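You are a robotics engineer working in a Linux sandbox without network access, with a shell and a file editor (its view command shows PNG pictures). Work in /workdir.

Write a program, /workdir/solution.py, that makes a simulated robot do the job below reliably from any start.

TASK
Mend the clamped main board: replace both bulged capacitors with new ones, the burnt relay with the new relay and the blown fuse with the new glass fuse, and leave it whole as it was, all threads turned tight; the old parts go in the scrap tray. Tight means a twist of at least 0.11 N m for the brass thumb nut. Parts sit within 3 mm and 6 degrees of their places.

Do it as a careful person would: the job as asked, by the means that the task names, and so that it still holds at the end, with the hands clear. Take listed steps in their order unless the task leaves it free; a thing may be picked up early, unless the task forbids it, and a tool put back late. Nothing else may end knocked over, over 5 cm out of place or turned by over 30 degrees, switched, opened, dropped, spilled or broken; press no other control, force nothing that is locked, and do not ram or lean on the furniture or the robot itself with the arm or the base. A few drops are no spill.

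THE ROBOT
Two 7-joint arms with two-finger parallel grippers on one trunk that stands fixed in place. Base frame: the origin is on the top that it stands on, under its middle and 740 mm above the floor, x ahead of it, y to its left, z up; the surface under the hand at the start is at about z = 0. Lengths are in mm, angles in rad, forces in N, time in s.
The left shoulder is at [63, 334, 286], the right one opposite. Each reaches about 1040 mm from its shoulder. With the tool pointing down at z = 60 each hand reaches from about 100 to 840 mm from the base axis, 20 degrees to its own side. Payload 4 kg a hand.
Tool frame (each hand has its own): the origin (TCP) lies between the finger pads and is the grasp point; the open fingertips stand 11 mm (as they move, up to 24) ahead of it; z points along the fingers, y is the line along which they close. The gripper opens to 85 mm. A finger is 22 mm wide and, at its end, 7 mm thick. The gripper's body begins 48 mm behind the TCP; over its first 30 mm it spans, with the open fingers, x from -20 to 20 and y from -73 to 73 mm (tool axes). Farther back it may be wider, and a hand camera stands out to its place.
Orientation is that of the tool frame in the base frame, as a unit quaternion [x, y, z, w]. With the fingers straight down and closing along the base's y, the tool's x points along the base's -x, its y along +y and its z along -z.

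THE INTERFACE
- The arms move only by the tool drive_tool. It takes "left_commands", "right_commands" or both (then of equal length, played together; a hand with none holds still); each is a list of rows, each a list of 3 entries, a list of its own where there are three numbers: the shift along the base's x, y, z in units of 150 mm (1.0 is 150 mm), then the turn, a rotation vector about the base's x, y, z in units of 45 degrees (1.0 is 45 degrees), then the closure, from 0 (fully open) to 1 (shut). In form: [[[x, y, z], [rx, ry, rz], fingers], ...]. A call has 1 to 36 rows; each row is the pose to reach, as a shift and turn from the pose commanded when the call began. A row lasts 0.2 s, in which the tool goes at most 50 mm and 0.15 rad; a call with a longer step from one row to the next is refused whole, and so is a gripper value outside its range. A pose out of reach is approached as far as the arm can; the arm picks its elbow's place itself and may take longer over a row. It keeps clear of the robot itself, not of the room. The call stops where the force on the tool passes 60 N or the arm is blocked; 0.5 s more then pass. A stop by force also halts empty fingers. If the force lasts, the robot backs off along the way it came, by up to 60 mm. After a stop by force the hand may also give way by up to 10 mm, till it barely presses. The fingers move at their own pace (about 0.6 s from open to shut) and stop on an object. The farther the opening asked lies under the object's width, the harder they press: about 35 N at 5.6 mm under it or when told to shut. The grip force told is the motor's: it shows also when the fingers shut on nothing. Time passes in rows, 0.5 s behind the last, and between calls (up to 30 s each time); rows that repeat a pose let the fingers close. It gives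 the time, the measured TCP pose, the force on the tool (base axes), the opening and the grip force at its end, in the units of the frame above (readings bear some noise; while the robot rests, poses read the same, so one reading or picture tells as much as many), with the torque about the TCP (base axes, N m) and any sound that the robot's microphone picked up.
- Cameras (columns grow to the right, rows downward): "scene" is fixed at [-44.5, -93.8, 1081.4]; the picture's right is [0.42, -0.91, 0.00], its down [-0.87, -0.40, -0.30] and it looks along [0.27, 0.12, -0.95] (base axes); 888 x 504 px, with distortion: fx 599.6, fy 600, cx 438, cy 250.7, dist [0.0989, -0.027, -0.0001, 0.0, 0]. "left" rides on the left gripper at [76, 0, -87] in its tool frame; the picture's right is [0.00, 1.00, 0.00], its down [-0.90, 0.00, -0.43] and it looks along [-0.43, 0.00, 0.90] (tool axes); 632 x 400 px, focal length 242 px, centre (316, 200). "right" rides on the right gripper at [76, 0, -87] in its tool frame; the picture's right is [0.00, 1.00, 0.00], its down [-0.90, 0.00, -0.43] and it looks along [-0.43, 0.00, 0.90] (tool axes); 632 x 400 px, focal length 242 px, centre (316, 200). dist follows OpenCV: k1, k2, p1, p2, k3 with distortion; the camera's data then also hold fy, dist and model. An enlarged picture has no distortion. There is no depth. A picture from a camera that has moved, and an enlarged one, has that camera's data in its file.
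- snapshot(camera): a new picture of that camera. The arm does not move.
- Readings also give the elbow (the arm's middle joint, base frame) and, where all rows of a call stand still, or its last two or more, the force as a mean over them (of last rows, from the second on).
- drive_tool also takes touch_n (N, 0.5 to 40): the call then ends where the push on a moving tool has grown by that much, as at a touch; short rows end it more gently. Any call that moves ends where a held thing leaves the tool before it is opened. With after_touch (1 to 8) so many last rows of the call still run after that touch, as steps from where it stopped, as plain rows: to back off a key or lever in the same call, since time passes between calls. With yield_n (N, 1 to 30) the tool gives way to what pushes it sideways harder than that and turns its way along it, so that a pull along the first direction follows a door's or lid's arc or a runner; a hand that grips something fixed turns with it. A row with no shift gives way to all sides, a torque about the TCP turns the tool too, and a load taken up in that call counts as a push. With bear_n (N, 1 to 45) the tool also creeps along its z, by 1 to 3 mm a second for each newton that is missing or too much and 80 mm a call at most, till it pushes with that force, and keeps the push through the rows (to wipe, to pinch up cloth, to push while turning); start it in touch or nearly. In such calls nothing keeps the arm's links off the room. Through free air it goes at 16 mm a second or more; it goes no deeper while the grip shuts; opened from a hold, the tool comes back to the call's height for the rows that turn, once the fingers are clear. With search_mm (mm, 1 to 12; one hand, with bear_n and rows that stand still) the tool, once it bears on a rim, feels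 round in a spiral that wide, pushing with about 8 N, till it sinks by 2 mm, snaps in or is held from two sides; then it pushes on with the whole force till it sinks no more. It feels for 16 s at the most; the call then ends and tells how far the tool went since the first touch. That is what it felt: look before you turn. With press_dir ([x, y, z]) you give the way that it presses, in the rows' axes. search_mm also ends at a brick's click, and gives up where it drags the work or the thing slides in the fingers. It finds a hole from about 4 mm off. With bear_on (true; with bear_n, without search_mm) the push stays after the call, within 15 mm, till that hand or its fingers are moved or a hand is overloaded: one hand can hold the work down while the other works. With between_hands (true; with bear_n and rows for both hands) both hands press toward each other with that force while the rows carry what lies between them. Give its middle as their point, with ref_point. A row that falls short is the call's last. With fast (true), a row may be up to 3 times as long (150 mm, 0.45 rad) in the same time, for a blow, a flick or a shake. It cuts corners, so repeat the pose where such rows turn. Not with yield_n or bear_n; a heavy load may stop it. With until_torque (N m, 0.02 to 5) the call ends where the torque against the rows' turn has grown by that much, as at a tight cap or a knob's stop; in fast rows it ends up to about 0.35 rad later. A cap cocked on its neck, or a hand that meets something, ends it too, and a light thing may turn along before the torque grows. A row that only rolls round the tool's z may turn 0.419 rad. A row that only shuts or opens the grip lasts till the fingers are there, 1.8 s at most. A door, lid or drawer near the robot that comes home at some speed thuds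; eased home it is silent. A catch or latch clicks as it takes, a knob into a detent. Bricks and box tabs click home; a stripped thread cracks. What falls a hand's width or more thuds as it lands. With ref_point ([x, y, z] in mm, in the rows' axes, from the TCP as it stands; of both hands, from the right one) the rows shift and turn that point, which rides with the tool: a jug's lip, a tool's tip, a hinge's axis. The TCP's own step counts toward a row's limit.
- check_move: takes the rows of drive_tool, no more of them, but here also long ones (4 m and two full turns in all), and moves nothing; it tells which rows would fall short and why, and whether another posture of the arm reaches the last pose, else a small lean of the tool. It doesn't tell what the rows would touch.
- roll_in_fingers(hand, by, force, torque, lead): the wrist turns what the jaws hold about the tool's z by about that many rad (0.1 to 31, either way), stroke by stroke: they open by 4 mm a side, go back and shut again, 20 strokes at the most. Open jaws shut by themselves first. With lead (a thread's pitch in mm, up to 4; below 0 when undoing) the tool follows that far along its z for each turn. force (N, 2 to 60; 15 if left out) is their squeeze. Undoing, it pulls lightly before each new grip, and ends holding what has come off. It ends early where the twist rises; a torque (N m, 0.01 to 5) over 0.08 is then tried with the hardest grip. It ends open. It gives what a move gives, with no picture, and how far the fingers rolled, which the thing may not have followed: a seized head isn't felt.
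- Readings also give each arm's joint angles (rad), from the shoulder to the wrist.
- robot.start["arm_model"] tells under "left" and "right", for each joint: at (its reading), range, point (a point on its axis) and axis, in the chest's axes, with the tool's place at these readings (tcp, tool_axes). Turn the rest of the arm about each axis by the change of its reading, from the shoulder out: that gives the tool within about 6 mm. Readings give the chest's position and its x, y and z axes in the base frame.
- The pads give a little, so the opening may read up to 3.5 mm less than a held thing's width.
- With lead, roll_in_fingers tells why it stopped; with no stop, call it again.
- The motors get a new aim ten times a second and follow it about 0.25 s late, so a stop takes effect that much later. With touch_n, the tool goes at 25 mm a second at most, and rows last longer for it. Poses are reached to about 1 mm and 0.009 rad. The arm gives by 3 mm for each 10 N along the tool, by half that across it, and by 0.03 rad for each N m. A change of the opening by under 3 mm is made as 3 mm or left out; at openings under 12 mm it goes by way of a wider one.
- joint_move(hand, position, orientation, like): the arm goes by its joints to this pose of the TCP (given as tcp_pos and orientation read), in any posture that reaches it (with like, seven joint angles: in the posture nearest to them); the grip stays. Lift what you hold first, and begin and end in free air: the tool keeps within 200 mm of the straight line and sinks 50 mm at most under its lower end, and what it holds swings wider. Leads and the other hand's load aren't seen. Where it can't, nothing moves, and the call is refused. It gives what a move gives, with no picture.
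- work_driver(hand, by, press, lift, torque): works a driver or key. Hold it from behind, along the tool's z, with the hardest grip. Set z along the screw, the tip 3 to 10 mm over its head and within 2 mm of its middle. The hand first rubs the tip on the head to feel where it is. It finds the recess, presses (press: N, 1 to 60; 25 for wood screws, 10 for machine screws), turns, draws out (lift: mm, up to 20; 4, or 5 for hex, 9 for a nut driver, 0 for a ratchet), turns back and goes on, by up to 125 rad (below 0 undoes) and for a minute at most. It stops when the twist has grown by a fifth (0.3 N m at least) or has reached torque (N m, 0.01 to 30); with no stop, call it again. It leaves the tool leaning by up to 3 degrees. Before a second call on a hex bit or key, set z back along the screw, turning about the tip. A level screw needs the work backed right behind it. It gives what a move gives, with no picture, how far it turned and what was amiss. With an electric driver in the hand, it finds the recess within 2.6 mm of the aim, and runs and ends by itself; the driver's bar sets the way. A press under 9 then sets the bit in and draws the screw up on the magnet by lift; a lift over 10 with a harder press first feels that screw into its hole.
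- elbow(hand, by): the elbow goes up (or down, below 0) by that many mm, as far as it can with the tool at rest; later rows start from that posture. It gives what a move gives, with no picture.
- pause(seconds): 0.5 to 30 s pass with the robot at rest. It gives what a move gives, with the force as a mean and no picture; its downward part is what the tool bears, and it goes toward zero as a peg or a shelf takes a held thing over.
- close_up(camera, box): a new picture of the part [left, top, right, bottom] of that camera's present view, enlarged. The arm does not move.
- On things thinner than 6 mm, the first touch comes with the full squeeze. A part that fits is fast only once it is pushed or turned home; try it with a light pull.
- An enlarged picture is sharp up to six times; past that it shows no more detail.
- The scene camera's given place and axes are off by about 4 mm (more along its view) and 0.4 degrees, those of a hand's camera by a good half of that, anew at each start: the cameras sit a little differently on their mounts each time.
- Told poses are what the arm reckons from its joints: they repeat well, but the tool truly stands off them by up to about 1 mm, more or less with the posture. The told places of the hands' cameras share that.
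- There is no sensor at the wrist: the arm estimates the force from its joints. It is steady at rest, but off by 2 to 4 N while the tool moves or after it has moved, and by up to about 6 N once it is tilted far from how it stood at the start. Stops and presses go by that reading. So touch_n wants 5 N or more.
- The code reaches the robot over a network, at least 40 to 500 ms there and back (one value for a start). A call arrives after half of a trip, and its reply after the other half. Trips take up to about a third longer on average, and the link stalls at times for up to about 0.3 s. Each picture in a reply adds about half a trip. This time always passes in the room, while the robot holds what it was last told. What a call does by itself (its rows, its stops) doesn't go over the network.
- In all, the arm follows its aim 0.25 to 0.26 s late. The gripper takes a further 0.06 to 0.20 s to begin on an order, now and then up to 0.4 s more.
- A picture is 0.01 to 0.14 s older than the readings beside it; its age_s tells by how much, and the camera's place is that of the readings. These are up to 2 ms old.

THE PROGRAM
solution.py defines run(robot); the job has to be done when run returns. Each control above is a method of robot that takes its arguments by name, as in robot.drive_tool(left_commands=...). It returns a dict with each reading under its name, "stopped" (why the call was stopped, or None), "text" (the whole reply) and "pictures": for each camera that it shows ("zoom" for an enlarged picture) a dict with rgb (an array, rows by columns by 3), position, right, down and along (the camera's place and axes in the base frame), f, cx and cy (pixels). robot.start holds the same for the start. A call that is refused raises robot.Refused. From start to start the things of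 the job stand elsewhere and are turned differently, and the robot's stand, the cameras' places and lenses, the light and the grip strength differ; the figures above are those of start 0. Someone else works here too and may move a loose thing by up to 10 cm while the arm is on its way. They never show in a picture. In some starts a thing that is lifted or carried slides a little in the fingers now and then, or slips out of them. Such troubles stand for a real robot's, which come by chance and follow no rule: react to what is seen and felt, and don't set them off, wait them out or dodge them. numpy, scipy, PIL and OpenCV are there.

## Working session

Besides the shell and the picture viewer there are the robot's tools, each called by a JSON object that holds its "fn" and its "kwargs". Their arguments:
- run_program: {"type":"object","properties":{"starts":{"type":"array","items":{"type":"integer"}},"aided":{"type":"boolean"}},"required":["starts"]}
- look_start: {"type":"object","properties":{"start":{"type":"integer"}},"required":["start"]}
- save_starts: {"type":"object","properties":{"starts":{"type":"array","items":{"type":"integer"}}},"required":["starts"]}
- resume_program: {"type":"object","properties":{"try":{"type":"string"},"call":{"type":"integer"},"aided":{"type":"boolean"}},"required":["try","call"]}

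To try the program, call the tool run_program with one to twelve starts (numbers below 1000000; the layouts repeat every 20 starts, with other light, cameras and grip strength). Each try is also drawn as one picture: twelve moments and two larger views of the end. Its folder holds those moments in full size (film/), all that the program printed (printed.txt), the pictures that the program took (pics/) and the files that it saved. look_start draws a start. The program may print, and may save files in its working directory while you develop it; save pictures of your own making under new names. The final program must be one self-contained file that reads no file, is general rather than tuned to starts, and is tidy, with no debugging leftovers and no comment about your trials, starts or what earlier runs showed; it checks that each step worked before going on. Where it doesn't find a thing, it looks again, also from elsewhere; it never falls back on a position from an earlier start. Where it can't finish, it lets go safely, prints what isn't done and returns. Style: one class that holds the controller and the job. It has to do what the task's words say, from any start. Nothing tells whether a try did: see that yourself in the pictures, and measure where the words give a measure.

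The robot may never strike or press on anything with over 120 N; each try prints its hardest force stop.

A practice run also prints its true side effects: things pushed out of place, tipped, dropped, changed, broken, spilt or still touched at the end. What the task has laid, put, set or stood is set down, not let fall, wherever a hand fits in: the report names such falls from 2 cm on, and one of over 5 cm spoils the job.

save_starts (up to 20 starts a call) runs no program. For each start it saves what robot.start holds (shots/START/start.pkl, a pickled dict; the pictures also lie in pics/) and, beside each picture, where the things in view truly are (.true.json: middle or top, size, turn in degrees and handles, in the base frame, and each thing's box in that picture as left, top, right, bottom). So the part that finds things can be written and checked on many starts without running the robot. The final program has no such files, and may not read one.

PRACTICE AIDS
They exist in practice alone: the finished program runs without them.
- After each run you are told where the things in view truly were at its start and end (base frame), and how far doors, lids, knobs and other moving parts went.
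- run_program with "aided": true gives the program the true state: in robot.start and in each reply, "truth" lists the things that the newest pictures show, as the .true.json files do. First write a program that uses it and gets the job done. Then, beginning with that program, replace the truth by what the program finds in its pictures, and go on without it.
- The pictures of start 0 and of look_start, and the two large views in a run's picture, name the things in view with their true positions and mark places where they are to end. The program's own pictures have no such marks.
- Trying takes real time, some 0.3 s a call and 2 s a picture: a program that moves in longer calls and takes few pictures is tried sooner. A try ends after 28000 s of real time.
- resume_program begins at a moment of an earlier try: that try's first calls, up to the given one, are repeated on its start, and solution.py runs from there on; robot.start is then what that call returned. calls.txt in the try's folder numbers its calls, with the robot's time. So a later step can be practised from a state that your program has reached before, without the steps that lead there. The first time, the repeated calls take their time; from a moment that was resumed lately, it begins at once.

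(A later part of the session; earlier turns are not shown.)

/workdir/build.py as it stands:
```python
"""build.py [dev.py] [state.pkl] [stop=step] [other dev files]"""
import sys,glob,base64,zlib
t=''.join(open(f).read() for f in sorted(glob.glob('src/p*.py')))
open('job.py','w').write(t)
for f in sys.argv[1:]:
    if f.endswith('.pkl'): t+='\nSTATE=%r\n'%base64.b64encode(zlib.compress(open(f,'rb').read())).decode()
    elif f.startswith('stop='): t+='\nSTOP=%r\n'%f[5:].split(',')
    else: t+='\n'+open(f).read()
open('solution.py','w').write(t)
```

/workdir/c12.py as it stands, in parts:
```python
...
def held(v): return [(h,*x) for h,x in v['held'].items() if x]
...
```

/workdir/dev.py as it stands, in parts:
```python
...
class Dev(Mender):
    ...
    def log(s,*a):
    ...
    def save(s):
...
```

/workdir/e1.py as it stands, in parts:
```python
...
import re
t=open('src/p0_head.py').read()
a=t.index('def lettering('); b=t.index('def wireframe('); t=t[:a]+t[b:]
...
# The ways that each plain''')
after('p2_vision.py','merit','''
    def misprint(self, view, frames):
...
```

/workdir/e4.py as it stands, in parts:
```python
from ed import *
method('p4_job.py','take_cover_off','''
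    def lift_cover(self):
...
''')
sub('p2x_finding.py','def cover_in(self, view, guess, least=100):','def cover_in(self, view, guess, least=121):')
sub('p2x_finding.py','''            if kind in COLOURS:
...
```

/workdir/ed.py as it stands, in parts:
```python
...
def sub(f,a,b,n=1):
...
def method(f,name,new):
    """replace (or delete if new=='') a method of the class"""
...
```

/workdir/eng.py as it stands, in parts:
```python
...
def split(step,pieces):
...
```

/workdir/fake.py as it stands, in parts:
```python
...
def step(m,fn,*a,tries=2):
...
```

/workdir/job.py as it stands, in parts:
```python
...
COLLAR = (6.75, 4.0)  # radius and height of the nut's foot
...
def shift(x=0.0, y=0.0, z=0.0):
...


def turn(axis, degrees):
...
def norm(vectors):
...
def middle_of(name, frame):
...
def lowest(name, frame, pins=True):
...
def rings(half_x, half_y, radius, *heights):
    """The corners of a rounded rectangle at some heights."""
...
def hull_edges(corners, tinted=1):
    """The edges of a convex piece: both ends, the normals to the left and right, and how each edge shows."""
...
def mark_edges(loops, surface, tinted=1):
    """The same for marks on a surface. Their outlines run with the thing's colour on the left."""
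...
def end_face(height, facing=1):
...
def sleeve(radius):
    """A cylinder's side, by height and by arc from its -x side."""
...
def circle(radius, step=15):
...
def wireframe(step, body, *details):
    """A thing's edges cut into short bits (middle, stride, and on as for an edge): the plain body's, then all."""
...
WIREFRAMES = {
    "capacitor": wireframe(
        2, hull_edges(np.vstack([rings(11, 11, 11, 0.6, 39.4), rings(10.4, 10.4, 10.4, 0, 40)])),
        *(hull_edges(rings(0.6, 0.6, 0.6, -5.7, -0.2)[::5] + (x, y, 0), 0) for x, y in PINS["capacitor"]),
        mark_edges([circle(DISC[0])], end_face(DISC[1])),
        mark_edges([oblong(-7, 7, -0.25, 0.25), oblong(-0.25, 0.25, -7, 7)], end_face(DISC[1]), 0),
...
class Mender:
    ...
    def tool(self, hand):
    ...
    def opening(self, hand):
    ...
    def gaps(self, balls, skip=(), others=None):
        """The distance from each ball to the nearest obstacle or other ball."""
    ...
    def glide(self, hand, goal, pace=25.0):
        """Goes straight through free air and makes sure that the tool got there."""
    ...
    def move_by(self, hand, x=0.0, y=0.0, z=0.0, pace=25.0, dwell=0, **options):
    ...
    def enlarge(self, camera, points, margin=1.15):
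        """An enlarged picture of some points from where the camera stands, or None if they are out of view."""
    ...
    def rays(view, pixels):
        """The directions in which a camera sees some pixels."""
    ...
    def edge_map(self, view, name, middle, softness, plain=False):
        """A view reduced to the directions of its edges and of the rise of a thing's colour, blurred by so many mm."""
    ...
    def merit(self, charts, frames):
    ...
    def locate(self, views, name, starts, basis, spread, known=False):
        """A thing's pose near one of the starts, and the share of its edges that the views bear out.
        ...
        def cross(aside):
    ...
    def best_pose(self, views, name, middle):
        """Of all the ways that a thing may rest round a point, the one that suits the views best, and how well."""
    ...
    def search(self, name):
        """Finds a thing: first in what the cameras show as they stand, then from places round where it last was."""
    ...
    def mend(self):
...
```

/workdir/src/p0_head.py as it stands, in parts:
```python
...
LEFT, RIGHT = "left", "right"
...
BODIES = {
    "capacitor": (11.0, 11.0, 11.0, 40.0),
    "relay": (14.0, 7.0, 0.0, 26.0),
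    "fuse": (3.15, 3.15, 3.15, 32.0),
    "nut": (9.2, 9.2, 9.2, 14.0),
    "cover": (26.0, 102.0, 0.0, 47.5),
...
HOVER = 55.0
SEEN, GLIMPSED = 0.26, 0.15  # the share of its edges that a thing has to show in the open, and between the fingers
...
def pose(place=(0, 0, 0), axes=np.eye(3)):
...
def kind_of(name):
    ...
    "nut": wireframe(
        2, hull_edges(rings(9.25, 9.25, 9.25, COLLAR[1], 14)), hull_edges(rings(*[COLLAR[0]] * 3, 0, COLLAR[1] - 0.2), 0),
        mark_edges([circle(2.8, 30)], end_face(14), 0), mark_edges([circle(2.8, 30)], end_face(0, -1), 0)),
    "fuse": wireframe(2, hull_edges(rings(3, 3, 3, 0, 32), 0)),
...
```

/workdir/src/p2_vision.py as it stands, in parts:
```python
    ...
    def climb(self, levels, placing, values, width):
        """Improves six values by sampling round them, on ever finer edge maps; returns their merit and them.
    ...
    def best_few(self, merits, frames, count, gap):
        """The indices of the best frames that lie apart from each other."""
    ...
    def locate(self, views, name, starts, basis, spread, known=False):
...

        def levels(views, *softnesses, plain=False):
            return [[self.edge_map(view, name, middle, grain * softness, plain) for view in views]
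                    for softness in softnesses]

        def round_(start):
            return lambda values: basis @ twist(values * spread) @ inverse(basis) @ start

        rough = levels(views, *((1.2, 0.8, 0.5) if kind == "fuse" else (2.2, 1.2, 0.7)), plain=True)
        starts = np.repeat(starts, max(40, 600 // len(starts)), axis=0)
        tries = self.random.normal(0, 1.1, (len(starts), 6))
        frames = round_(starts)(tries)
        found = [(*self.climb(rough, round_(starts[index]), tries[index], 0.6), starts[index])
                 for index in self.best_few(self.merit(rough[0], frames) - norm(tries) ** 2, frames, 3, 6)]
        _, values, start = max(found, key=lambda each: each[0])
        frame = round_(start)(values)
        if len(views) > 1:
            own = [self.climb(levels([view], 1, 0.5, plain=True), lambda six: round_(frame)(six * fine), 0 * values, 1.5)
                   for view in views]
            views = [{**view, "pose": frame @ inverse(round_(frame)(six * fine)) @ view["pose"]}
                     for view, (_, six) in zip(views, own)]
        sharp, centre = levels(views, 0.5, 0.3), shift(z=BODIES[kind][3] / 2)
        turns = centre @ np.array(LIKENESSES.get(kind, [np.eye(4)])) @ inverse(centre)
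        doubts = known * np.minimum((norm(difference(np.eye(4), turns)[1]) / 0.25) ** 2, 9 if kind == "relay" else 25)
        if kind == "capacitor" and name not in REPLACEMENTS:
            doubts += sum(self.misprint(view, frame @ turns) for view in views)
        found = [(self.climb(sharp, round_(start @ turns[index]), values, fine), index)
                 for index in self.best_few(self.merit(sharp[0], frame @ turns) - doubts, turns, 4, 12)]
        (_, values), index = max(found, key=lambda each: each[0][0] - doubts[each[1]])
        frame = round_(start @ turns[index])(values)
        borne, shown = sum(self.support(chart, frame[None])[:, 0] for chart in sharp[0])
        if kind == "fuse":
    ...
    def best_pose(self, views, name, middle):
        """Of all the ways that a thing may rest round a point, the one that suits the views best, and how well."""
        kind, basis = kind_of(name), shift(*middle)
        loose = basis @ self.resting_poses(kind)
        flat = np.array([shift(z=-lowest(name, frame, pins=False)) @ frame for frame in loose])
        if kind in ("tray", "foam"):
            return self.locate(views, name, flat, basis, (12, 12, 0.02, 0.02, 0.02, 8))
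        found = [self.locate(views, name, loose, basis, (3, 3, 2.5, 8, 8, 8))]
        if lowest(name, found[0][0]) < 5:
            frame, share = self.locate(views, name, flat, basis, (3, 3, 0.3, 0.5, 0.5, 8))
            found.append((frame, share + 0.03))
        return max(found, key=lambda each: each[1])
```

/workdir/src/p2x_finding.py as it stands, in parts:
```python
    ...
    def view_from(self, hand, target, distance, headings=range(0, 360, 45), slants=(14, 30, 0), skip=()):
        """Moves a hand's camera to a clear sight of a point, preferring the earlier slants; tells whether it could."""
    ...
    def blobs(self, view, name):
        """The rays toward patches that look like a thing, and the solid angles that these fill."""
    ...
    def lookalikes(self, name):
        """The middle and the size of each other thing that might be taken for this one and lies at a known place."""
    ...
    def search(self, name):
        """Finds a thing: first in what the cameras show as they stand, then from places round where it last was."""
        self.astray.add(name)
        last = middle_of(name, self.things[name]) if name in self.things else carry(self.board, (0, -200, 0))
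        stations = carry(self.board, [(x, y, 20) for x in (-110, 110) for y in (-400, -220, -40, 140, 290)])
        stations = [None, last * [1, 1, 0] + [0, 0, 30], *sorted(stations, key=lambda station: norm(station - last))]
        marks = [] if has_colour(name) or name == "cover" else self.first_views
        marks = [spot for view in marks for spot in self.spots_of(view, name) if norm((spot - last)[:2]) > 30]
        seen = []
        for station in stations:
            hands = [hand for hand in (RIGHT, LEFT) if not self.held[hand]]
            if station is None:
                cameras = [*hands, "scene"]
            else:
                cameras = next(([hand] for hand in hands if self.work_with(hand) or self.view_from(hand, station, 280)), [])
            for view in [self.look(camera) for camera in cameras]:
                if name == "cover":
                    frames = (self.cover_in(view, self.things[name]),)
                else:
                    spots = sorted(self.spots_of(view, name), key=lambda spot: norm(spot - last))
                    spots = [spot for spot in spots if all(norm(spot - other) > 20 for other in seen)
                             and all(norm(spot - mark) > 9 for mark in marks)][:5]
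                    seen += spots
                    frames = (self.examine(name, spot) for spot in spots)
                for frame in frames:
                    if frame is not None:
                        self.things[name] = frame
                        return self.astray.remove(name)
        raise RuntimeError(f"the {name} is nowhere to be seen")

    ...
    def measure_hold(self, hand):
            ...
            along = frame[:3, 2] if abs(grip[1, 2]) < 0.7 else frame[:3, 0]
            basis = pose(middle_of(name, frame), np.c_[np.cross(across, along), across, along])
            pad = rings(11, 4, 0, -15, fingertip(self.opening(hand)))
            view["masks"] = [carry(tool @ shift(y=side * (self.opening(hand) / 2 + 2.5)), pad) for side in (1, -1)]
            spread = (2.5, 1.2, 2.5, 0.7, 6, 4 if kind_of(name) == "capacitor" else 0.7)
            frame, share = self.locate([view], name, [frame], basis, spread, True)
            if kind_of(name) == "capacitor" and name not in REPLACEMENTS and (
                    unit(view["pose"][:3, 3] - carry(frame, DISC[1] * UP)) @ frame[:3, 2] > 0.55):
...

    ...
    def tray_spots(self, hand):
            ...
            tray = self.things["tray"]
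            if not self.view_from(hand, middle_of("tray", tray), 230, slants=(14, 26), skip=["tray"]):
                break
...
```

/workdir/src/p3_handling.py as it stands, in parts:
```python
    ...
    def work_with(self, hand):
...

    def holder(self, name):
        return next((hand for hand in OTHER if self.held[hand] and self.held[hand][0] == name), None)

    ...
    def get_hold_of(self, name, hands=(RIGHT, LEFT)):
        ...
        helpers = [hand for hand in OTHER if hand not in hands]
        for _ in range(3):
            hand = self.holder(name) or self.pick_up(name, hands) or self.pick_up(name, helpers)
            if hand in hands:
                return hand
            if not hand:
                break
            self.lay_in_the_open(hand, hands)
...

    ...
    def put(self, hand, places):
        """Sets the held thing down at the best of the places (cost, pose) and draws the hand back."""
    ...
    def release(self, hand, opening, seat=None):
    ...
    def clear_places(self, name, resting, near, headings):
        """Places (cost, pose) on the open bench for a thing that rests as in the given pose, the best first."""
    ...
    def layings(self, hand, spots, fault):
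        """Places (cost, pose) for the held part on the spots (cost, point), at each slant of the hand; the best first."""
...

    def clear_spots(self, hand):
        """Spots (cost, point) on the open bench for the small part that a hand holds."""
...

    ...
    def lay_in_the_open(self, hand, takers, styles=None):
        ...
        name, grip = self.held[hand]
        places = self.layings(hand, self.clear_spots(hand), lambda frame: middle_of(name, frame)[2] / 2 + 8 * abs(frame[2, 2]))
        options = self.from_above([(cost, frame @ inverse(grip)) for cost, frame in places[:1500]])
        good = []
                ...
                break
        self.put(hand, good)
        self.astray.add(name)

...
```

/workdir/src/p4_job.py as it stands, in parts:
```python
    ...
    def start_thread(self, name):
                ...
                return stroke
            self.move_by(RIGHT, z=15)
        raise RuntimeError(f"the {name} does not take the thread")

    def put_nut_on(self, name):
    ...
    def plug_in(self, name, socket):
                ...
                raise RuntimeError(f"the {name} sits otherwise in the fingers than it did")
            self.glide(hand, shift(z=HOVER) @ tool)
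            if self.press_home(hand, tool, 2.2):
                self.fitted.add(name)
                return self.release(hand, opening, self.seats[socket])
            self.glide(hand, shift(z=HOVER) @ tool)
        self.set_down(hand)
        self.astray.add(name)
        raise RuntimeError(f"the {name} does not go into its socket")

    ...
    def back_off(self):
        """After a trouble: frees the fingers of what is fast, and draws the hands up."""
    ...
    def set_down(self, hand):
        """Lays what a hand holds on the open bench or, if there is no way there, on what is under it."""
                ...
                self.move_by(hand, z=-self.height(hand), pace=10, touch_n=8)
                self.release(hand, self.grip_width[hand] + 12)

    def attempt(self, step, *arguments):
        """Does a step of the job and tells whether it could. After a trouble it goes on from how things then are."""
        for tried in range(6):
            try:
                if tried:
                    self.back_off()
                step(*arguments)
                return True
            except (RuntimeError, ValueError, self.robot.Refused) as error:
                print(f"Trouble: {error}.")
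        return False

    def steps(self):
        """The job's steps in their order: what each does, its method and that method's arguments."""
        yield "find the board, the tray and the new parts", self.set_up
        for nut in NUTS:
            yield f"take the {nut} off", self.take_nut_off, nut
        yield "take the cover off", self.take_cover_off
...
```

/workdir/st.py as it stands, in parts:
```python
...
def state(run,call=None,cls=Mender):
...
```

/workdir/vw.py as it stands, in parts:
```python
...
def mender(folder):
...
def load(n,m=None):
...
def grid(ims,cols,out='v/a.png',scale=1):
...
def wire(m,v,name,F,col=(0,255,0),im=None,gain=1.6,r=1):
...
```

View /workdir/v/a.png

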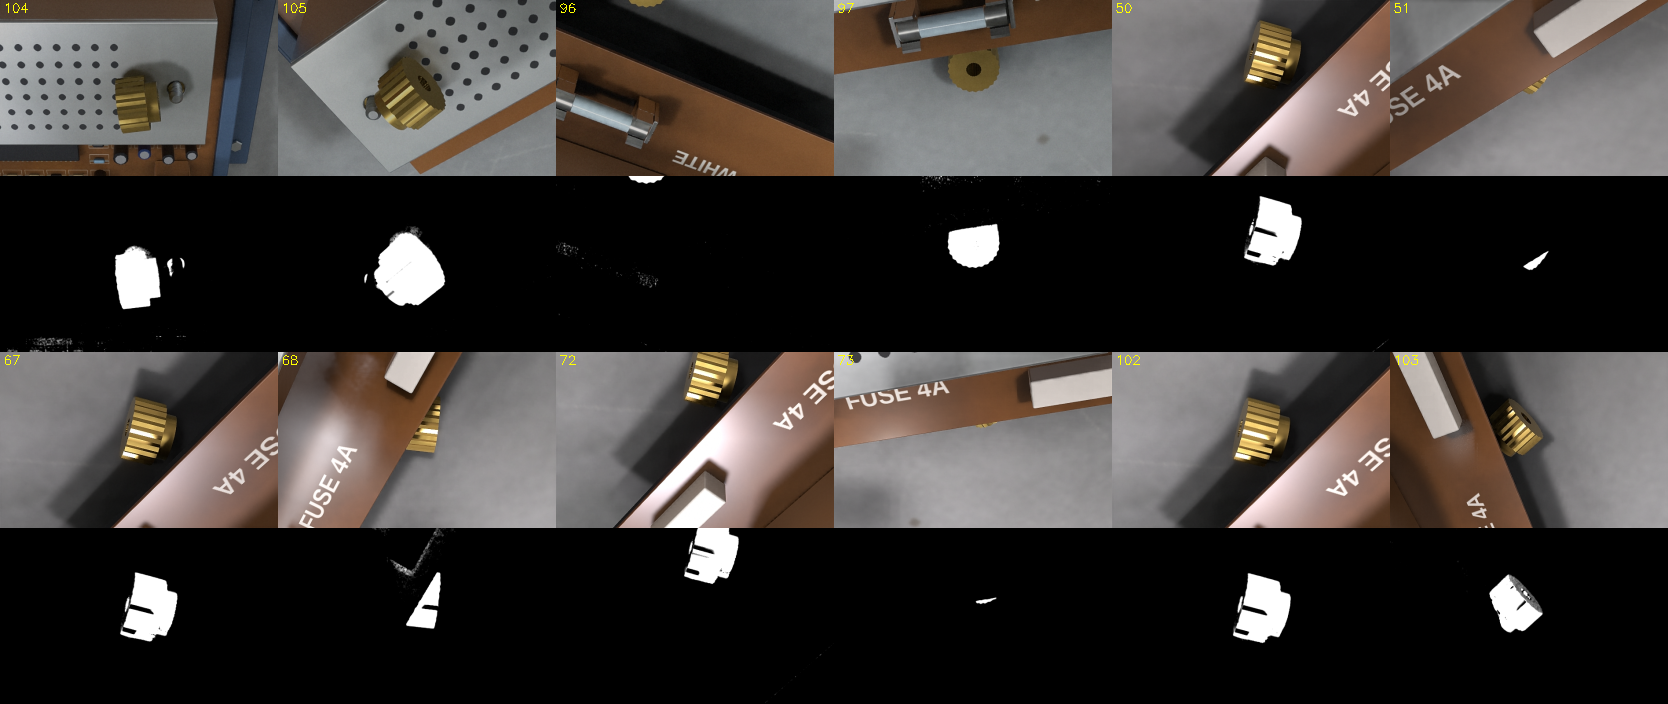

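```bash
cd /workdir && cat > j2.py <<'E'
from st import *
import job
m=mender('runs/019_start427'); R='runs/019_start427/'
def V(*n): return [load(glob.glob(R+f'v{k:03d}*.png')[0],m) for k in n]
ims=[]
vs=V(104,105,106,112); mid=(290,255.5,92.5); B=shift(*mid)
F0=B@turn('x',90)@shift(z=-7)
for v in vs:
    F,s=m.locate([v],'left nut',[F0],B,(2,2,1,2,2,8),True); print(middle_of('nut',F),F[:3,2],s)
    ims.append(wire(m,v,'nut',F,im=wire(m,v,'nut',F0,(255,0,0),r=2,gain=1.2),r=2))
grid(ims,2)
E
python3 j2.py
```

```text
[289.7  255.17  92.76] [ 0.14 -0.99  0.02] 0.4948716815594239
[290.11 254.84  93.06] [ 0.13 -0.99  0.  ] 0.5454330212686517
[289.9  255.51  93.22] [ 0.16 -0.99 -0.01] 0.46464018060031537
[289.45 255.95  93.1 ] [ 0.16 -0.99 -0.01] 0.45581286361296
```

View /workdir/v/a.png

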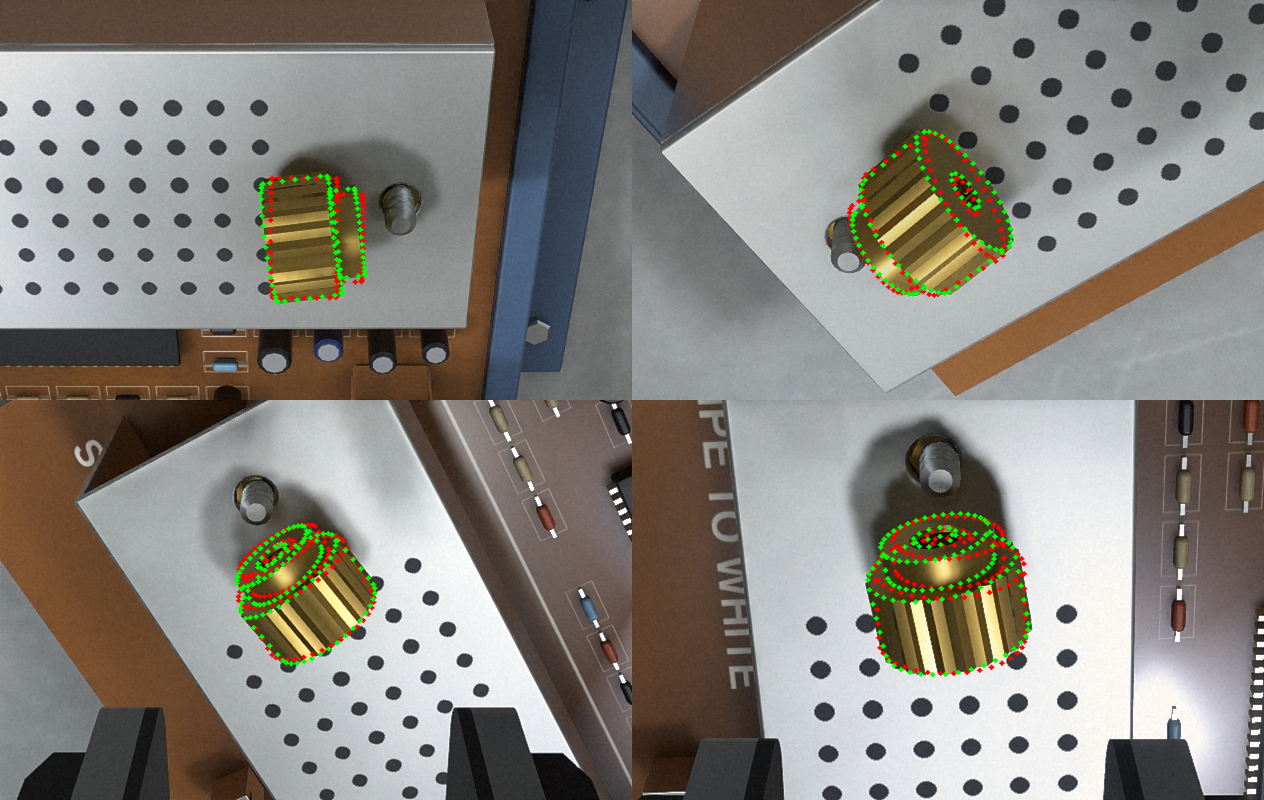

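```bash
cd /workdir && cat > j4.py <<'E'
from st import *
import job,sys
knurl=hull_edges(rings(9.25, 9.25, 9.25, COLLAR[1], 14)); collar=lambda t: hull_edges(rings(*[COLLAR[0]] * 3, 0, COLLAR[1] - 0.2), t)
holes=mark_edges([circle(2.8, 30)], end_face(14), 0)+mark_edges([circle(2.8, 30)], end_face(0, -1), 0)
def flutes(n): return mark_edges([[(5,a),(13,a)] for a in np.arange(n)*2*np.pi*9.25/n], sleeve(9.25), 0)[::2]
variants={'old':wireframe(2,knurl,collar(0),holes),'collar':wireframe(2,knurl+collar(0),holes),'collar1':wireframe(2,knurl+collar(1),holes),'collar+fl':wireframe(2,knurl+collar(0)+flutes(12),holes),'col1+fl':wireframe(2,knurl+collar(1)+flutes(12),holes)}
sets=[]
for R,items in (('runs/019_start427/',[((104,105),(289.8,254.6,91.3),(289.9,255.2,92.8),(.14,-.99,0)),((110,111),(289.6,254.8,91.4),(289.9,255.2,92.8),(.14,-.99,0)),((97,),(210,178,9),(209,178.3,7),(0,0,1))]),
   ('runs/018_start414/',[((102,103),(222.4,-39.5,9.2),(222.5,-39,9.2),(-.92,-.4,0)),((67,68),(219.9,-38.8,13.1),(222.5,-39,9.2),(-.92,-.4,0)),((50,67),(222,-39,11),(222.5,-39,9.2),(-.92,-.4,0))]),('runs/016_start307/',[((44,45),(371.7,-126.5,8.75),(371.7,-126.4,7),(0,0,1))])):
    m=mender(R)
    for ns,*r in items: sets.append((ns,[load(glob.glob(R+f'v{k:03d}*.png')[0],m) for k in ns],*r))
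for k in sys.argv[1:]:
    WIREFRAMES['nut']=variants[k]; print(k,end=': ')
    for ns,vs,mid,tm,tz in sets:
        res=[m.best_pose(vs,'left nut',np.array(mid)) for _ in range(4)]
        print(ns[0],''.join('+' if F[:3,2]@tz>.97 and norm(middle_of('nut',F)-tm)<2.5 else '-' for F,s in res),'%.2f'%np.mean([s for _,s in res]),end=' | ',flush=True)
    print()
E
export OMP_NUM_THREADS=1; python3 j4.py old collar collar1 > o1.txt & python3 j4.py collar+fl col1+fl > o2.txt; wait; cat o1.txt o2.txt
```

```text
old: 104 ---- 0.32 | 110 ---- 0.32 | 97 ---- 0.56 | 102 ++++ 0.41 | 67 ++++ 0.33 | 50 ---- 0.37 | 44 ++++ 0.72 | 
collar: 104 ---- 0.30 | 110 ---- 0.29 | 97 ---- 0.55 | 102 ++++ 0.41 | 67 ++++ 0.33 | 50 ++++ 0.44 | 44 ++++ 0.72 | 
collar1: 104 ---- 0.30 | 110 ---- 0.30 | 97 ---- 0.56 | 102 ++++ 0.43 | 67 ++++ 0.34 | 50 -+++ 0.46 | 44 ++++ 0.72 | 
collar+fl: 104 ---- 0.30 | 110 ---- 0.30 | 97 ---- 0.52 | 102 ---- 0.28 | 67 ---- 0.29 | 50 -+-- 0.34 | 44 ++++ 0.66 | 
col1+fl: 104 ---- 0.30 | 110 ---- 0.30 | 97 ---- 0.52 | 102 ---- 0.27 | 67 ---- 0.24 | 50 ++-- 0.38 | 44 ++++ 0.66 | 
```

```bash
cd /workdir && cat > j5.py <<'E'
import sys; sys.argv=sys.argv[:1]
exec(open('j4.py').read())
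ns,vs,mid,tm,tz=sets[0]
T=shift(*tm)@turn('z',8)@turn('x',90)@shift(z=-7); print(T[:3,2])
for k in ('old','collar1','col1+fl'):
    WIREFRAMES['nut']=variants[k]
    F,s=m.best_pose(vs,'left nut',np.array(mid)); print(k,middle_of('nut',F),F[:3,2])
    for soft in (2.2,1.2,.7,.5,.3):
        for plain in (True,False):
            ch=[m.edge_map(v,'left nut',np.array(mid),soft,plain) for v in vs]; print(soft,plain,m.merit(ch,np.array([T,F]))*100,end='  ')
        print()
E
python3 j5.py
```

```text
[ 0.14 -0.99  0.  ]
old [290.14 253.72  90.08] [-0.02 -0.02  1.  ]
2.2 True [4151.  5470.2]  2.2 False [4687.78 4920.73]  
1.2 True [3782.83 4309.82]  1.2 False [5057.63 4102.84]  
0.7 True [3441.22 2589.63]  0.7 False [5356.14 2592.99]  
0.5 True [3031.27 1583.28]  0.5 False [5072.61 1489.3 ]  
0.3 True [2163.67  191.42]  0.3 False [4007.06   20.27]  
collar1 [290.11 253.78  89.89] [-0.04  0.02  1.  ]
2.2 True [5138.06 5531.05]  2.2 False [5120.36 4979.03]  
1.2 True [5312.76 4329.16]  1.2 False [5309.25 4128.9 ]  
0.7 True [5236.29 2567.03]  0.7 False [5369.24 2546.95]  
0.5 True [4856.73 1560.13]  0.5 False [4992.83 1439.29]  
0.3 True [3800.18  152.98]  0.3 False [3856.35  -15.27]  
col1+fl [290.34 253.81  89.78] [-0.05  0.02  1.  ]
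2.2 True [4422.29 5236.23]  2.2 False [4404.59 4686.39]  
1.2 True [5787.59 4013.6 ]  1.2 False [5784.07 3833.19]  
0.7 True [5886.27 2349.78]  0.7 False [6019.23 2419.36]  
0.5 True [5224.61 1364.39]  0.5 False [5360.71 1371.12]  
0.3 True [4093.94 -126.13]  0.3 False [4150.11 -158.68]  
```

```bash
cd /workdir && cat > e.py <<'E'
from ed import *
sub('p2_vision.py','''if kind == "fuse" else (2.2, 1.2, 0.7)), plain=True)
        starts = np.repeat(''','''if kind in ("fuse", "nut") else (2.2, 1.2, 0.7)), plain=True)
        count = 3 if len(starts) == 1 or grain > 1 else 8
        starts = np.repeat(''')
sub('p2_vision.py','''norm(tries) ** 2, frames, 3, 6)]''','''norm(tries) ** 2, frames, count, 6)]''')
E
PYTHONPATH=. python3 e.py && python3 build.py; export OMP_NUM_THREADS=1; time (python3 j4.py old collar collar1 > o1.txt & python3 j4.py collar+fl col1+fl > o2.txt; wait); cat o1.txt o2.txt
```

```text
old: 104 ++-- 0.42 | 110 ++++ 0.53 | 97 ---- 0.56 | 102 ++++ 0.42 | 67 ++++ 0.34 | 50 ---- 0.38 | 44 ++++ 0.72 | 
collar: 104 ++-+ 0.46 | 110 ++++ 0.53 | 97 ---- 0.56 | 102 ++++ 0.42 | 67 ++++ 0.33 | 50 ++-+ 0.45 | 44 ++++ 0.72 | 
collar1: 104 +-++ 0.45 | 110 ++-+ 0.47 | 97 ---- 0.56 | 102 ++++ 0.43 | 67 ++++ 0.34 | 50 ++-+ 0.46 | 44 ++++ 0.72 | 
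collar+fl: 104 ++++ 0.47 | 110 ++++ 0.48 | 97 ---- 0.52 | 102 ++++ 0.42 | 67 ++++ 0.33 | 50 ---+ 0.44 | 44 ++++ 0.66 | 
col1+fl: 104 ++++ 0.47 | 110 ++++ 0.47 | 97 ---- 0.52 | 102 ++++ 0.42 | 67 ++-+ 0.33 | 50 ---- 0.46 | 44 ++++ 0.66 | 
real	5m6.421s
user	8m24.503s
sys	0m5.562s
```

```bash
cd /workdir && cat > e.py <<'E'
from ed import *
sub('p2_vision.py','''        count = 3 if len(starts) == 1 or grain > 1 else 8
        starts = np.repeat(starts, max(40, 600 // len(starts)), axis=0)
        tries = self.random.normal(0, 1.1, (len(starts), 6))
        frames = round_(starts)(tries)
        found = [(*self.climb(rough, round_(starts[index]), tries[index], 0.6), starts[index])
                 for index in self.best_few(self.merit(rough[0], frames) - norm(tries) ** 2, frames, count, 6)]
''','''        count, each = len(starts), max(40, 600 // len(starts))
        starts = np.repeat(starts, each, axis=0)
        tries = self.random.normal(0, 1.1, (len(starts), 6))
        frames = round_(starts)(tries)
        merits = self.merit(rough[0], frames) - norm(tries) ** 2
        if count > 1:  # only the best try from each start goes on
            merits[merits < np.repeat(merits.reshape(count, each).max(axis=1), each)] = -np.inf
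        found = [(*self.climb(rough, round_(starts[index]), tries[index], 0.6), starts[index])
                 for index in self.best_few(merits, frames, 6 if count > 1 else 3, 6)]
''')
sub('p2_vision.py','if lowest(name, found[0][0]) < 5:','if lowest(name, found[0][0]) < 15:')
E
PYTHONPATH=. python3 e.py && python3 build.py; export OMP_NUM_THREADS=1; sed -i 's/for _ in range(4)\]/for _ in range(5)]/' j4.py; time (python3 j4.py collar collar1 > o1.txt & python3 j4.py collar+fl old > o2.txt; wait); cat o1.txt o2.txt
```

```text
collar: 104 +++++ 0.52 | 110 +++++ 0.53 | 97 ----- 0.56 | 102 +++++ 0.42 | 67 +++++ 0.33 | 50 ++++- 0.44 | 44 +++++ 0.72 | 
collar1: 104 +++++ 0.51 | 110 +++++ 0.53 | 97 ----- 0.56 | 102 +++++ 0.43 | 67 +++++ 0.34 | 50 -+-++ 0.46 | 44 +++++ 0.72 | 
collar+fl: 104 +++++ 0.47 | 110 +++++ 0.48 | 97 ----- 0.52 | 102 +++++ 0.42 | 67 ++-++ 0.32 | 50 -++-- 0.44 | 44 +++++ 0.66 | 
old: 104 ----+ 0.37 | 110 +--+- 0.40 | 97 ----- 0.56 | 102 +-+++ 0.39 | 67 +++++ 0.34 | 50 ----- 0.37 | 44 +++++ 0.72 | 
real	2m31.741s
user	4m45.956s
sys	0m3.198s
```

```bash
cd /workdir && cat > e.py <<'E'
from ed import *
sub('p0_head.py','''        2, hull_edges(rings(9.25, 9.25, 9.25, COLLAR[1], 14)), hull_edges(rings(*[COLLAR[0]] * 3, 0, COLLAR[1] - 0.2), 0),
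''','''        2, hull_edges(rings(9.25, 9.25, 9.25, COLLAR[1], 14)) + hull_edges(rings(*[COLLAR[0]] * 3, 0, 3.8), 0),
''')
method('p2x_finding.py','examine','''    def sightings(self, hand, name, spot):
        """Looks at a spot from ever new sides; yields the views in which a thing shows well, and where these put it."""
        half_x, _, _, height = BODIES[kind_of(name)]
        around = (max(half_x, height / 2) + 22) * np.vstack([np.eye(3), -np.eye(3)])
        slants, guess, seen = (14, 30) if half_x > 30 else (32, 20, 8), spot, []
        for heading in (0, 120, 240, 60, 180, 300):
            if not self.view_from(hand, spot, 190 + half_x, heading + np.array([0, 20, -20]), slants, [name]):
                continue
            view = self.enlarge(hand, spot + around)
            (rays, filled), eye = self.blobs(view, name), view["pose"][:3, 3]
            if len(rays):
                best = np.argmax(filled / (1 + (norm(np.cross(rays, spot - eye)) / half_x) ** 4))
                seen.append((filled[best] * norm(spot - eye) ** 2, np.eye(3) - np.outer(rays[best], rays[best]), view))
            clear = [each for each in seen if each[0] > 0.55 * max(area for area, _, _ in seen)]
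            spot = np.linalg.solve(np.eye(3) / 100 + sum(across for _, across, _ in clear),
                                   guess / 100 + sum(across @ view["pose"][:3, 3] for _, across, view in clear))
            yield [view for _, _, view in clear], spot

    def examine(self, name, spot):
        """Looks at a spot from several sides; the pose of the thing if that is what lies there, else None."""
        large = BODIES[kind_of(name)][0] > 30
        wanted, least = (1, 0.4) if large else (2 + (kind_of(name) == "relay"), SEEN)
        views, found, tried = [], [], 0
        for hand in self.free_hands():
            if not views:
                self.work_with(hand)
                for views, spot in self.sightings(hand, name, spot):
                    if not views:
                        return None
                    if len(views) >= wanted and views[-1] is not tried:
                        found.append(self.best_pose(views[-3:], name, spot))
                        tried = views[-1]
                        if not 0.7 * least < found[-1][1] < 0.4 or len(found) > 2:
                            break
        if not views:
            return None
        frame, share = max(found or [self.best_pose(views, name, spot)], key=lambda each: each[1])
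        known = any(norm(middle_of(name, frame) - middle) < 0.7 * size for middle, size in self.lookalikes(name))
        buried = self.gaps(np.r_[middle_of(name, frame), 0][None], self.things)[0] < -2
        return frame if share > least and not known and not buried else None
''')
sub('p2x_finding.py','''            hands = [hand for hand in (RIGHT, LEFT) if not self.held[hand]]
''','''            hands = self.free_hands()
''')
sub('p3_handling.py','''    def holder(self, name):''','''    def free_hands(self):
        return [hand for hand in (RIGHT, LEFT) if not self.held[hand]]

    def holder(self, name):''')
sub('p2x_finding.py','slants=(14, 26), skip=["tray"])','slants=(14, 26), skip=self.things)')
sub('p2x_finding.py','''            frame, share = self.locate([view], name, [frame], basis, spread, True)
''','''            for _ in range(3):
                before = middle_of(name, frame)
                frame, share = self.locate([view], name, [frame], pose(before, axes), spread, True)
                if norm(middle_of(name, frame) - before) < 2.5:
                    break
''')
sub('p2x_finding.py','''            basis = pose(middle_of(name, frame), np.c_[np.cross(across, along), across, along])
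''','''            axes = np.c_[np.cross(across, along), across, along]
''')
method('p3_handling.py','clear_spots','''    def clear_spots(self, hand, takers=OTHER):
        """Spots (cost, point) on the open bench, near enough to one of the takers, for the part that a hand holds."""
        places = self.clear_places(self.held[hand][0], np.eye(4), self.tool(hand)[:3, 3], [0])
        shoulders = np.array([self.arms[taker]["points"][1, :2] for taker in takers])
        return [(cost, frame[:3, 3] * (1, 1, 0)) for cost, frame in places
                if norm(shoulders - frame[:2, 3]).min() < 640][:60]
''')
sub('p3_handling.py','''        places = self.layings(hand, self.clear_spots(hand), lambda frame: middle_of(name, frame)[2] / 2 + 8 * abs(frame[2, 2]))
''','''        places = self.layings(hand, self.clear_spots(hand, takers) or self.clear_spots(hand),
                              lambda frame: middle_of(name, frame)[2] / 2 + 8 * abs(frame[2, 2]))
''')
sub('p3_handling.py','''        self.put(hand, good)
''','''        self.put(hand, good or places)
''')
sub('p4_job.py','''        self.set_down(hand)
        self.astray.add(name)
        raise RuntimeError(f"the {name} does not go into its socket")''','''        self.set_down(hand)
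        raise RuntimeError(f"the {name} does not go into its socket")''')
sub('p4_job.py','''            self.move_by(RIGHT, z=15)
        raise RuntimeError''','''            self.move_by(RIGHT, z=15)
        self.set_down(RIGHT)
        raise RuntimeError''')
sub('p4_job.py','''            self.glide(hand, shift(z=HOVER) @ tool)
        raise RuntimeError(f"the {name} does not go into its clips")''','''            self.glide(hand, shift(z=HOVER) @ tool)
        self.set_down(hand)
        raise RuntimeError(f"the {name} does not go into its clips")''')
sub('p4_job.py','''                self.release(hand, self.grip_width[hand] + 12)

''','''                self.release(hand, self.grip_width[hand] + 12)
            self.astray.add(name)

''')
method('p4_job.py','attempt','''    def attempt(self, step, *arguments):
        """Does a step of the job and tells whether it could. After a trouble it goes on from how things then are.

        After every second trouble, what the hands hold is laid down, so as to be looked at and gripped anew.
        """
        for tried in range(8):
            try:
                if tried:
                    self.back_off()
                for hand in OTHER if tried in (2, 4, 6) else ():
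                    self.set_down(hand)
                step(*arguments)
                return True
            except (RuntimeError, ValueError, self.robot.Refused) as error:
                print(f"Trouble: {error}.")
        return False
''')
E
PYTHONPATH=. python3 e.py && python3 build.py; python3 -c "import job"; python3 lg.py 019_start428 305 345 'all' | cut -c1-150 | grep -v pic | head -40
```

```text
305 t678 d l 1 set_fingers/close_on [280.2 -70.1 183.4] F [0.4 0. 3.9] Tz 0.19 op 22.1
306 t680 d r 1 set_fingers/hand_over [321.7 -68.6 170.7] F [-0.8 -1.9 -2.2] Tz -0.12 op 33.6
307 t681 d r 3 hand_over/fetch [355.2 -69.8 214.5] F [-1.6 -2. -0.5] Tz -0.12 op 33.6
308 t681 hold first new cap mid [0.35 0.43 23.88] d [0.55 0.43 1.12] [0.28 1.24 -1.13] 0.3
309 t685 j r 0 rest/work_with [404.9 -416.5 370.7] F [0.3 -0.4 0.3] Tz 0.06 op 33.6
309 t685 REFUSED joint_move it found no way there; nothing moved
310 t690 j l 0 approach/plug_in [285.4 44. 167.9] F [-0.6 0.9 0.2] Tz 0.1 op 0.0 STOP stopped (left hand): the held thing left the tool; the commanded
310 t690 TROUBLE RuntimeError('the first new cap slipped out of the left hand') fit/plug_in/approach/travel/<genexpr>/swing/swing/check_hold
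311 t691 d l 1 set_fingers/back_off [285.4 43.8 167.9] F [-0.5 0.8 0.2] Tz 0.1 op 32.0
315 t696 j l 0 rest/work_with [381.2 483.6 370.3] F [-0.4 -0.1 1.8] Tz 0.09 op 32.0
316 t701 j r 0 approach/view_from [280.6 -54.6 170.9] F [1.1 0. 0.4] Tz 0.03 op 33.6
318 t708 j r 0 approach/view_from [290.4 -64.8 171.] F [-1.9 -1. -2.] Tz -0.04 op 33.6
319 t708 best first new cap 2 [289.26 -61.58 52.73] 0.48
319 t708 FOUND first new cap [290.96 -58.17 48.15] z [-0.91 0.42 0.01] x [-0.3 -0.63 -0.71]
320 t716 d r 1 set_fingers/reach_for [290.4 -64.8 170.9] F [-1.2 -1.2 -1.4] Tz 0.03 op 43.5
321 t719 j r 0 approach/reach_for [275.5 -55.7 156.9] F [0.9 -0.7 0.1] Tz 0.1 op 43.5
322 t720 j r 0 approach/reach_for [275.4 -55.7 117.2] F [0.6 -1.5 -1.2] Tz 0.24 op 43.5
323 t720 glance first new cap [-0.03 -0.45 -0.04] [-0.29 -0.13 0.06] 0.42
324 t724 d r 1 reach_for/take [275.5 -55.6 117.1] F [0.5 -1.9 -0.7] Tz 0.27 op 43.5
325 t724 d r 2 reach_for/take [274.7 -55.7 86.3] F [0.2 -0.4 0.6] Tz 0.03 op 43.5
326 t726 d r 5 reach_for/take [275.2 -56.6 61.8] F [-0.4 1. 1.5] Tz 0.13 op 43.5
327 t727 d r 1 set_fingers/close_on [275.1 -56.3 62.2] F [0.2 -0.1 0.4] Tz 0.06 op 21.1
330 t730 hold first new cap mid [15.88 0.17 14.05] d [0.05 0.17 0.37] [0.67 1.02 -0.68] 0.42
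331 t735 d r 1 convey/approach [275.2 -55.8 132.] F [-1.7 0.9 -2.4] Tz 0.09 op 21.1
332 t738 d r 16 convey/approach [515.1 -357.7 95.8] F [0.5 1.4 -1.2] Tz 0.14 op 21.1
333 t739 d r 1 convey/approach [515.5 -357.7 81.] F [-0.7 -0.5 -2.] Tz 0.17 op 21.1
334 t739 hold first new cap mid [16.74 -0.57 14.44] d [0.86 -0.73 0.38] [-0.62 -0.03 -0.03] 0.39
335 t742 d r 2 put/lay_in_the_open [515.6 -357.4 42.7] F [0. -1. -0.5] Tz 0.21 op 21.1
336 t743 d r 4 put/lay_in_the_open [515.1 -357.6 26.3] F [-0.5 -0.2 -0.4] Tz 0.22 op 21.1
337 t744 d r 1 set_fingers/release [515.1 -357.6 26.5] F [-0.4 -0.5 -0.3] Tz 0.23 op 32.6
338 t745 d r 3 release/put [515.4 -357.8 81.8] F [-0.1 -0.1 -2.] Tz 0.01 op 32.6
342 t751 j r 0 approach/view_from [524.8 -366.8 120.] F [1.5 0.7 -1.5] Tz 0.14 op 32.6
344 t754 j r 0 approach/view_from [530.6 -364.5 121.8] F [-1. -0.4 -1.1] Tz 0.17 op 32.6
345 t754 best first new cap 2 [531.61 -359.12 12.05] 0.39
345 t754 FOUND first new cap [532.14 -359.76 8.61] z [-0.99 0.06 -0.12] x [-0.13 -0.54 0.83]
```

```bash
cd /workdir && cat > e.py <<'E'
from ed import *
sub('p2_vision.py','''        found = [self.locate(views, name, loose, basis, (3, 3, 2.5, 8, 8, 8))]
        if lowest(name, found[0][0]) < 15:
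            frame, share = self.locate(views, name, flat, basis, (3, 3, 0.3, 0.5, 0.5, 8))
            found.append((frame, share + 0.03))
        return max(found, key=lambda each: each[1])
''','''        frame, share = self.locate(views, name, loose, basis, (3, 3, 2.5, 8, 8, 8))
        if lowest(name, frame) < 15:
            lying, borne = self.locate(views, name, flat, basis, (3, 3, 0.3, 0.5, 0.5, 8))
            if borne + 0.03 * max(1, -lowest(name, frame)) > share:
                return lying, borne + 0.03
        return frame, share
''')
E
PYTHONPATH=. python3 e.py && python3 build.py; grep -E 'pic.*examine' runs/019_start428/log.txt | cut -c1-70 | sed -n 13,22p; cat > drop.py <<'E'

class Drop(Dev):
    """practice only: lets some parts fall in mid-carry to exercise the recovery"""
    plan=None
    def call(s,control,**k):
        r=super().call(control,**k)
        if s.plan is None:
            g=np.random.default_rng(int(s.robot.start['pictures']['scene']['rgb'].sum())%10**6 if hasattr(s.robot.start['pictures']['scene']['rgb'],'sum') else 0)
            names=list(WEIGHTS); p=np.array(list(WEIGHTS.values()),float)
            s.plan={names[i]:int(g.integers(1,5)) for i in g.choice(len(names),NDROPS,False,p/p.sum())}; s.log('PLAN',s.plan)
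        w=[];f=sys._getframe(1)
        while f: w.append(f.f_code.co_name); f=f.f_back
        for h in OTHER:
            if s.held[h] and (k.get('hand')==h or h+'_commands' in k) and control in('drive_tool','joint_move') and 'approach' in w and not r['stopped']:
                n=s.held[h][0]; key=n+(' on' if {'put_nut_on','put_cover_on'}&set(w) else '')
                if key in s.plan and s.height(h)<215:
                    s.plan[key]-=1
                    if s.plan[key]<=0 or 'convey' in w and s.random.uniform()<.3:
                        del s.plan[key]; s.log('DROP',n,s.tool(h)[:3,3])
                        super().call('drive_tool',**{h+'_commands':[[[0,0,0],[0,0,0],float(max(0,1-(s.opening(h)+14)/85))]]*4})
                        r=super().call('drive_tool',**{h+'_commands':[[[0,0,0],[0,0,0],1.0]]})
        return r
    def attempt(s,step,*a):
        if not super().attempt(step,*a): print('FAILED',step.__name__,*a[:1]); s.log('FAILED'); Dev.attempt(s,s.set_down,LEFT); Dev.attempt(s,s.set_down,RIGHT)
        return True
Dev,Dev0=Dev,Dev
WEIGHTS={'left nut':1,'right nut':1,'left nut on':1.5,'right nut on':1.5,'cover':.5,'cover on':.5,'first bulged capacitor':1.5,'second bulged capacitor':1.5,'burnt relay':3,'blown fuse':3,'new fuse':3,'new relay':3,'second new capacitor':1}
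NDROPS=4
def run(robot):
    s=Drop(robot,STATE and pickle.loads(zlib.decompress(base64.b64decode(STATE))))
    try:
        with contextlib.redirect_stdout(io.StringIO()) as o: s.mend()
    except Exception: traceback.print_exc(limit=-3); s.save()
    print('\n'.join(l[:150] for l in o.getvalue().splitlines()))
    print('calls',s.calls,'t',s.now['t'],'real',round(time.time()-s.t0))
E
sed -i '/^Dev,Dev0/d' drop.py
```

```text
[85 t=175 r=366] pic v046_examine_set_up
[88 t=179 r=372] pic v047_examine_set_up
[256 t=574 r=1044] pic v062_examine_first_new_capacitor
[258 t=579 r=1051] pic v063_examine_first_new_capacitor
[280 t=620 r=1139] pic v070_examine_first_new_capacitor
[282 t=623 r=1144] pic v071_examine_first_new_capacitor
[317 t=701 r=1293] pic v081_examine_first_new_capacitor
[319 t=708 r=1302] pic v082_examine_first_new_capacitor
[343 t=751 r=1396] pic v089_examine_first_new_capacitor
[345 t=754 r=1400] pic v090_examine_first_new_capacitor
```

```bash
cd /workdir && cat > j6.py <<'E'
from st import *
R='runs/019_start428/'; m=mender(R)
vs=[load(glob.glob(R+f'v{k:03d}*.png')[0],m) for k in (89,90)]
n='first new capacitor'
for k in range(3):
    t=time.time(); F,s=m.best_pose(vs,n,np.array([531.6,-359.1,12])); print(middle_of(n,F),F[:3,2],F[:3,0],s,time.time()-t)
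grid([wire(m,v,n,F) for v in vs],2)
E
python3 j6.py
```

```text
[ 530.33 -361.17   10.9 ] [-1.   -0.   -0.01] [-0.   -0.67  0.74] 0.36530975579681524 6.13778018951416
[ 530.37 -361.2    11.04] [-1.    0.   -0.01] [-0.01 -0.63  0.77] 0.3655628182755374 5.728633403778076
[ 530.31 -361.24   11.03] [-1.   -0.01  0.  ] [ 0.01 -0.7   0.71] 0.3637380040222221 5.3192973136901855
```

View /workdir/v/a.png

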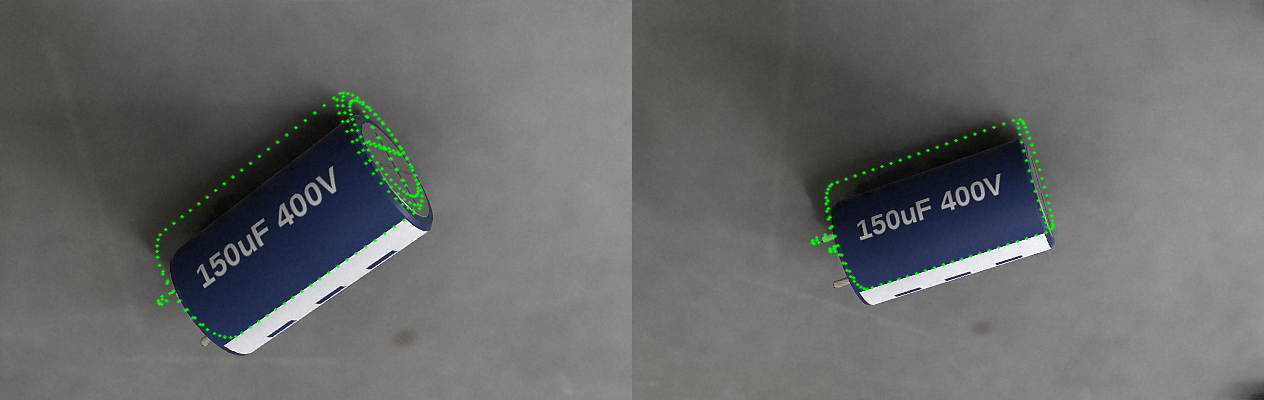

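```bash
cd /workdir && cat > e.py <<'E'
from ed import *
sub('p2_vision.py','''        doubts = known * np.minimum(''','''        if kind == "capacitor" and not known:  # the outline may have been taken to run along the inside of the stripe
            turns = np.concatenate([turns, turns @ shift(x=-3)])
        doubts = known * np.minimum(''')
E
PYTHONPATH=. python3 e.py && python3 build.py;  python3 j6.py; cat > j7.py <<'E'
"""re-fit all logged examine results with the present code"""
from st import *
import sys
for R in sorted(glob.glob('runs/*'+sys.argv[1]+'*')):
    m=mender(R); pics=[]
    for l in open(R+'/log.txt'):
        if a:=re.search(r'pic (v\d+_(examine|sightings)\S*)',l): pics.append(a[1])
        if a:=re.search(r'best (.*) (\d) \[(.*?)\] (\S+)',l): last=(a[1],pics[-int(a[2]):],np.array(a[3].split(),float),a[4])
        if (a:=re.search(r'FOUND (.*) \[(.*?)\] z \[(.*?)\] x \[(.*?)\]',l)) and kind_of(a[1]) in sys.argv[2:]:
            n=a[1]; mid,z,x=(np.array(a[i].split(),float) for i in (2,3,4)); F,s=m.best_pose([load(R+'/'+p,m) for p in last[1]],n,last[2])
            d=middle_of(n,F)-mid; az,ax=(np.degrees(np.arccos(np.clip(u@w/norm(w),-1,1))) for u,w in ((F[:3,2],z),(F[:3,0],x)))
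            bad=norm(d)>1.2 or az>4 or ax>8
            print(*((f'\n{R[5:]} {last[1][0][:4]} {n}',d,round(az),round(ax),last[3],round(s,2),'\n') if bad else ('%.2f'%s,)),end=' ',flush=True)
E
export OMP_NUM_THREADS=1; python3 j7.py '019_start42[0-5]' capacitor relay > o1.txt & python3 j7.py '019_start4[23][6-8]' capacitor relay > o2.txt; wait; cat o1.txt o2.txt
```

```text
[ 531.69 -356.17    9.53] [-1.    0.02 -0.06] [ 0.02 -0.71 -0.71] 0.5173494572989584 6.263950347900391
[ 530.32 -358.09   12.8 ] [-1.   -0.   -0.01] [ 0.01 -0.73 -0.68] 0.46117208667805065 6.6408843994140625
[ 530.4  -358.     12.61] [-1.   -0.   -0.01] [ 0.01 -0.73 -0.68] 0.46941832998373567 6.783705234527588
0.58 0.62 0.64 0.59 0.62 0.55 0.62 0.63 0.55 0.53 0.59 0.62 0.61 0.54 0.63 0.61 0.63 0.65 0.60 0.54 0.58 0.65 0.61 0.58 0.51 0.67 0.66 0.55 0.63 0.57 0.57 0.63 0.67 0.57 0.63 0.48 
019_start428 v089 first new capacitor [-1.82  1.52  4.22] 8 99 0.39 0.45 
 0.60 0.63 0.53 0.55 0.61 0.61 0.60 
```

```bash
cd /workdir && cat > e.py <<'E'
from ed import *
sub('p2_vision.py','''                return lying, borne + 0.03
''','''                return shift(z=-lowest(name, lying, pins=False)) @ lying, borne + 0.03
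''')
E
PYTHONPATH=. python3 e.py && python3 build.py dev.py drop.py && python3 - <<'E'
# smoke test of examine/sightings with a stub
import pickle,numpy as np
from st import *
R='runs/019_start427/'; m=state('019_start427',480); mm=mender(R); m.cast=mm.cast
it=iter([load(glob.glob(R+f'v{k:03d}*.png')[0],mm) for k in (104,105,110,111,96,97)])
m.view_from=lambda *a:True; m.enlarge=lambda *a:next(it); m.work_with=lambda h:None
F=m.examine('left nut',np.array([290,255,92.])); print(middle_of('nut',F),F[:3,2])
print(len(m.solids))
E
```

```text
[289.81 255.09  92.46] [ 0.14 -0.99  0.02]
12
```

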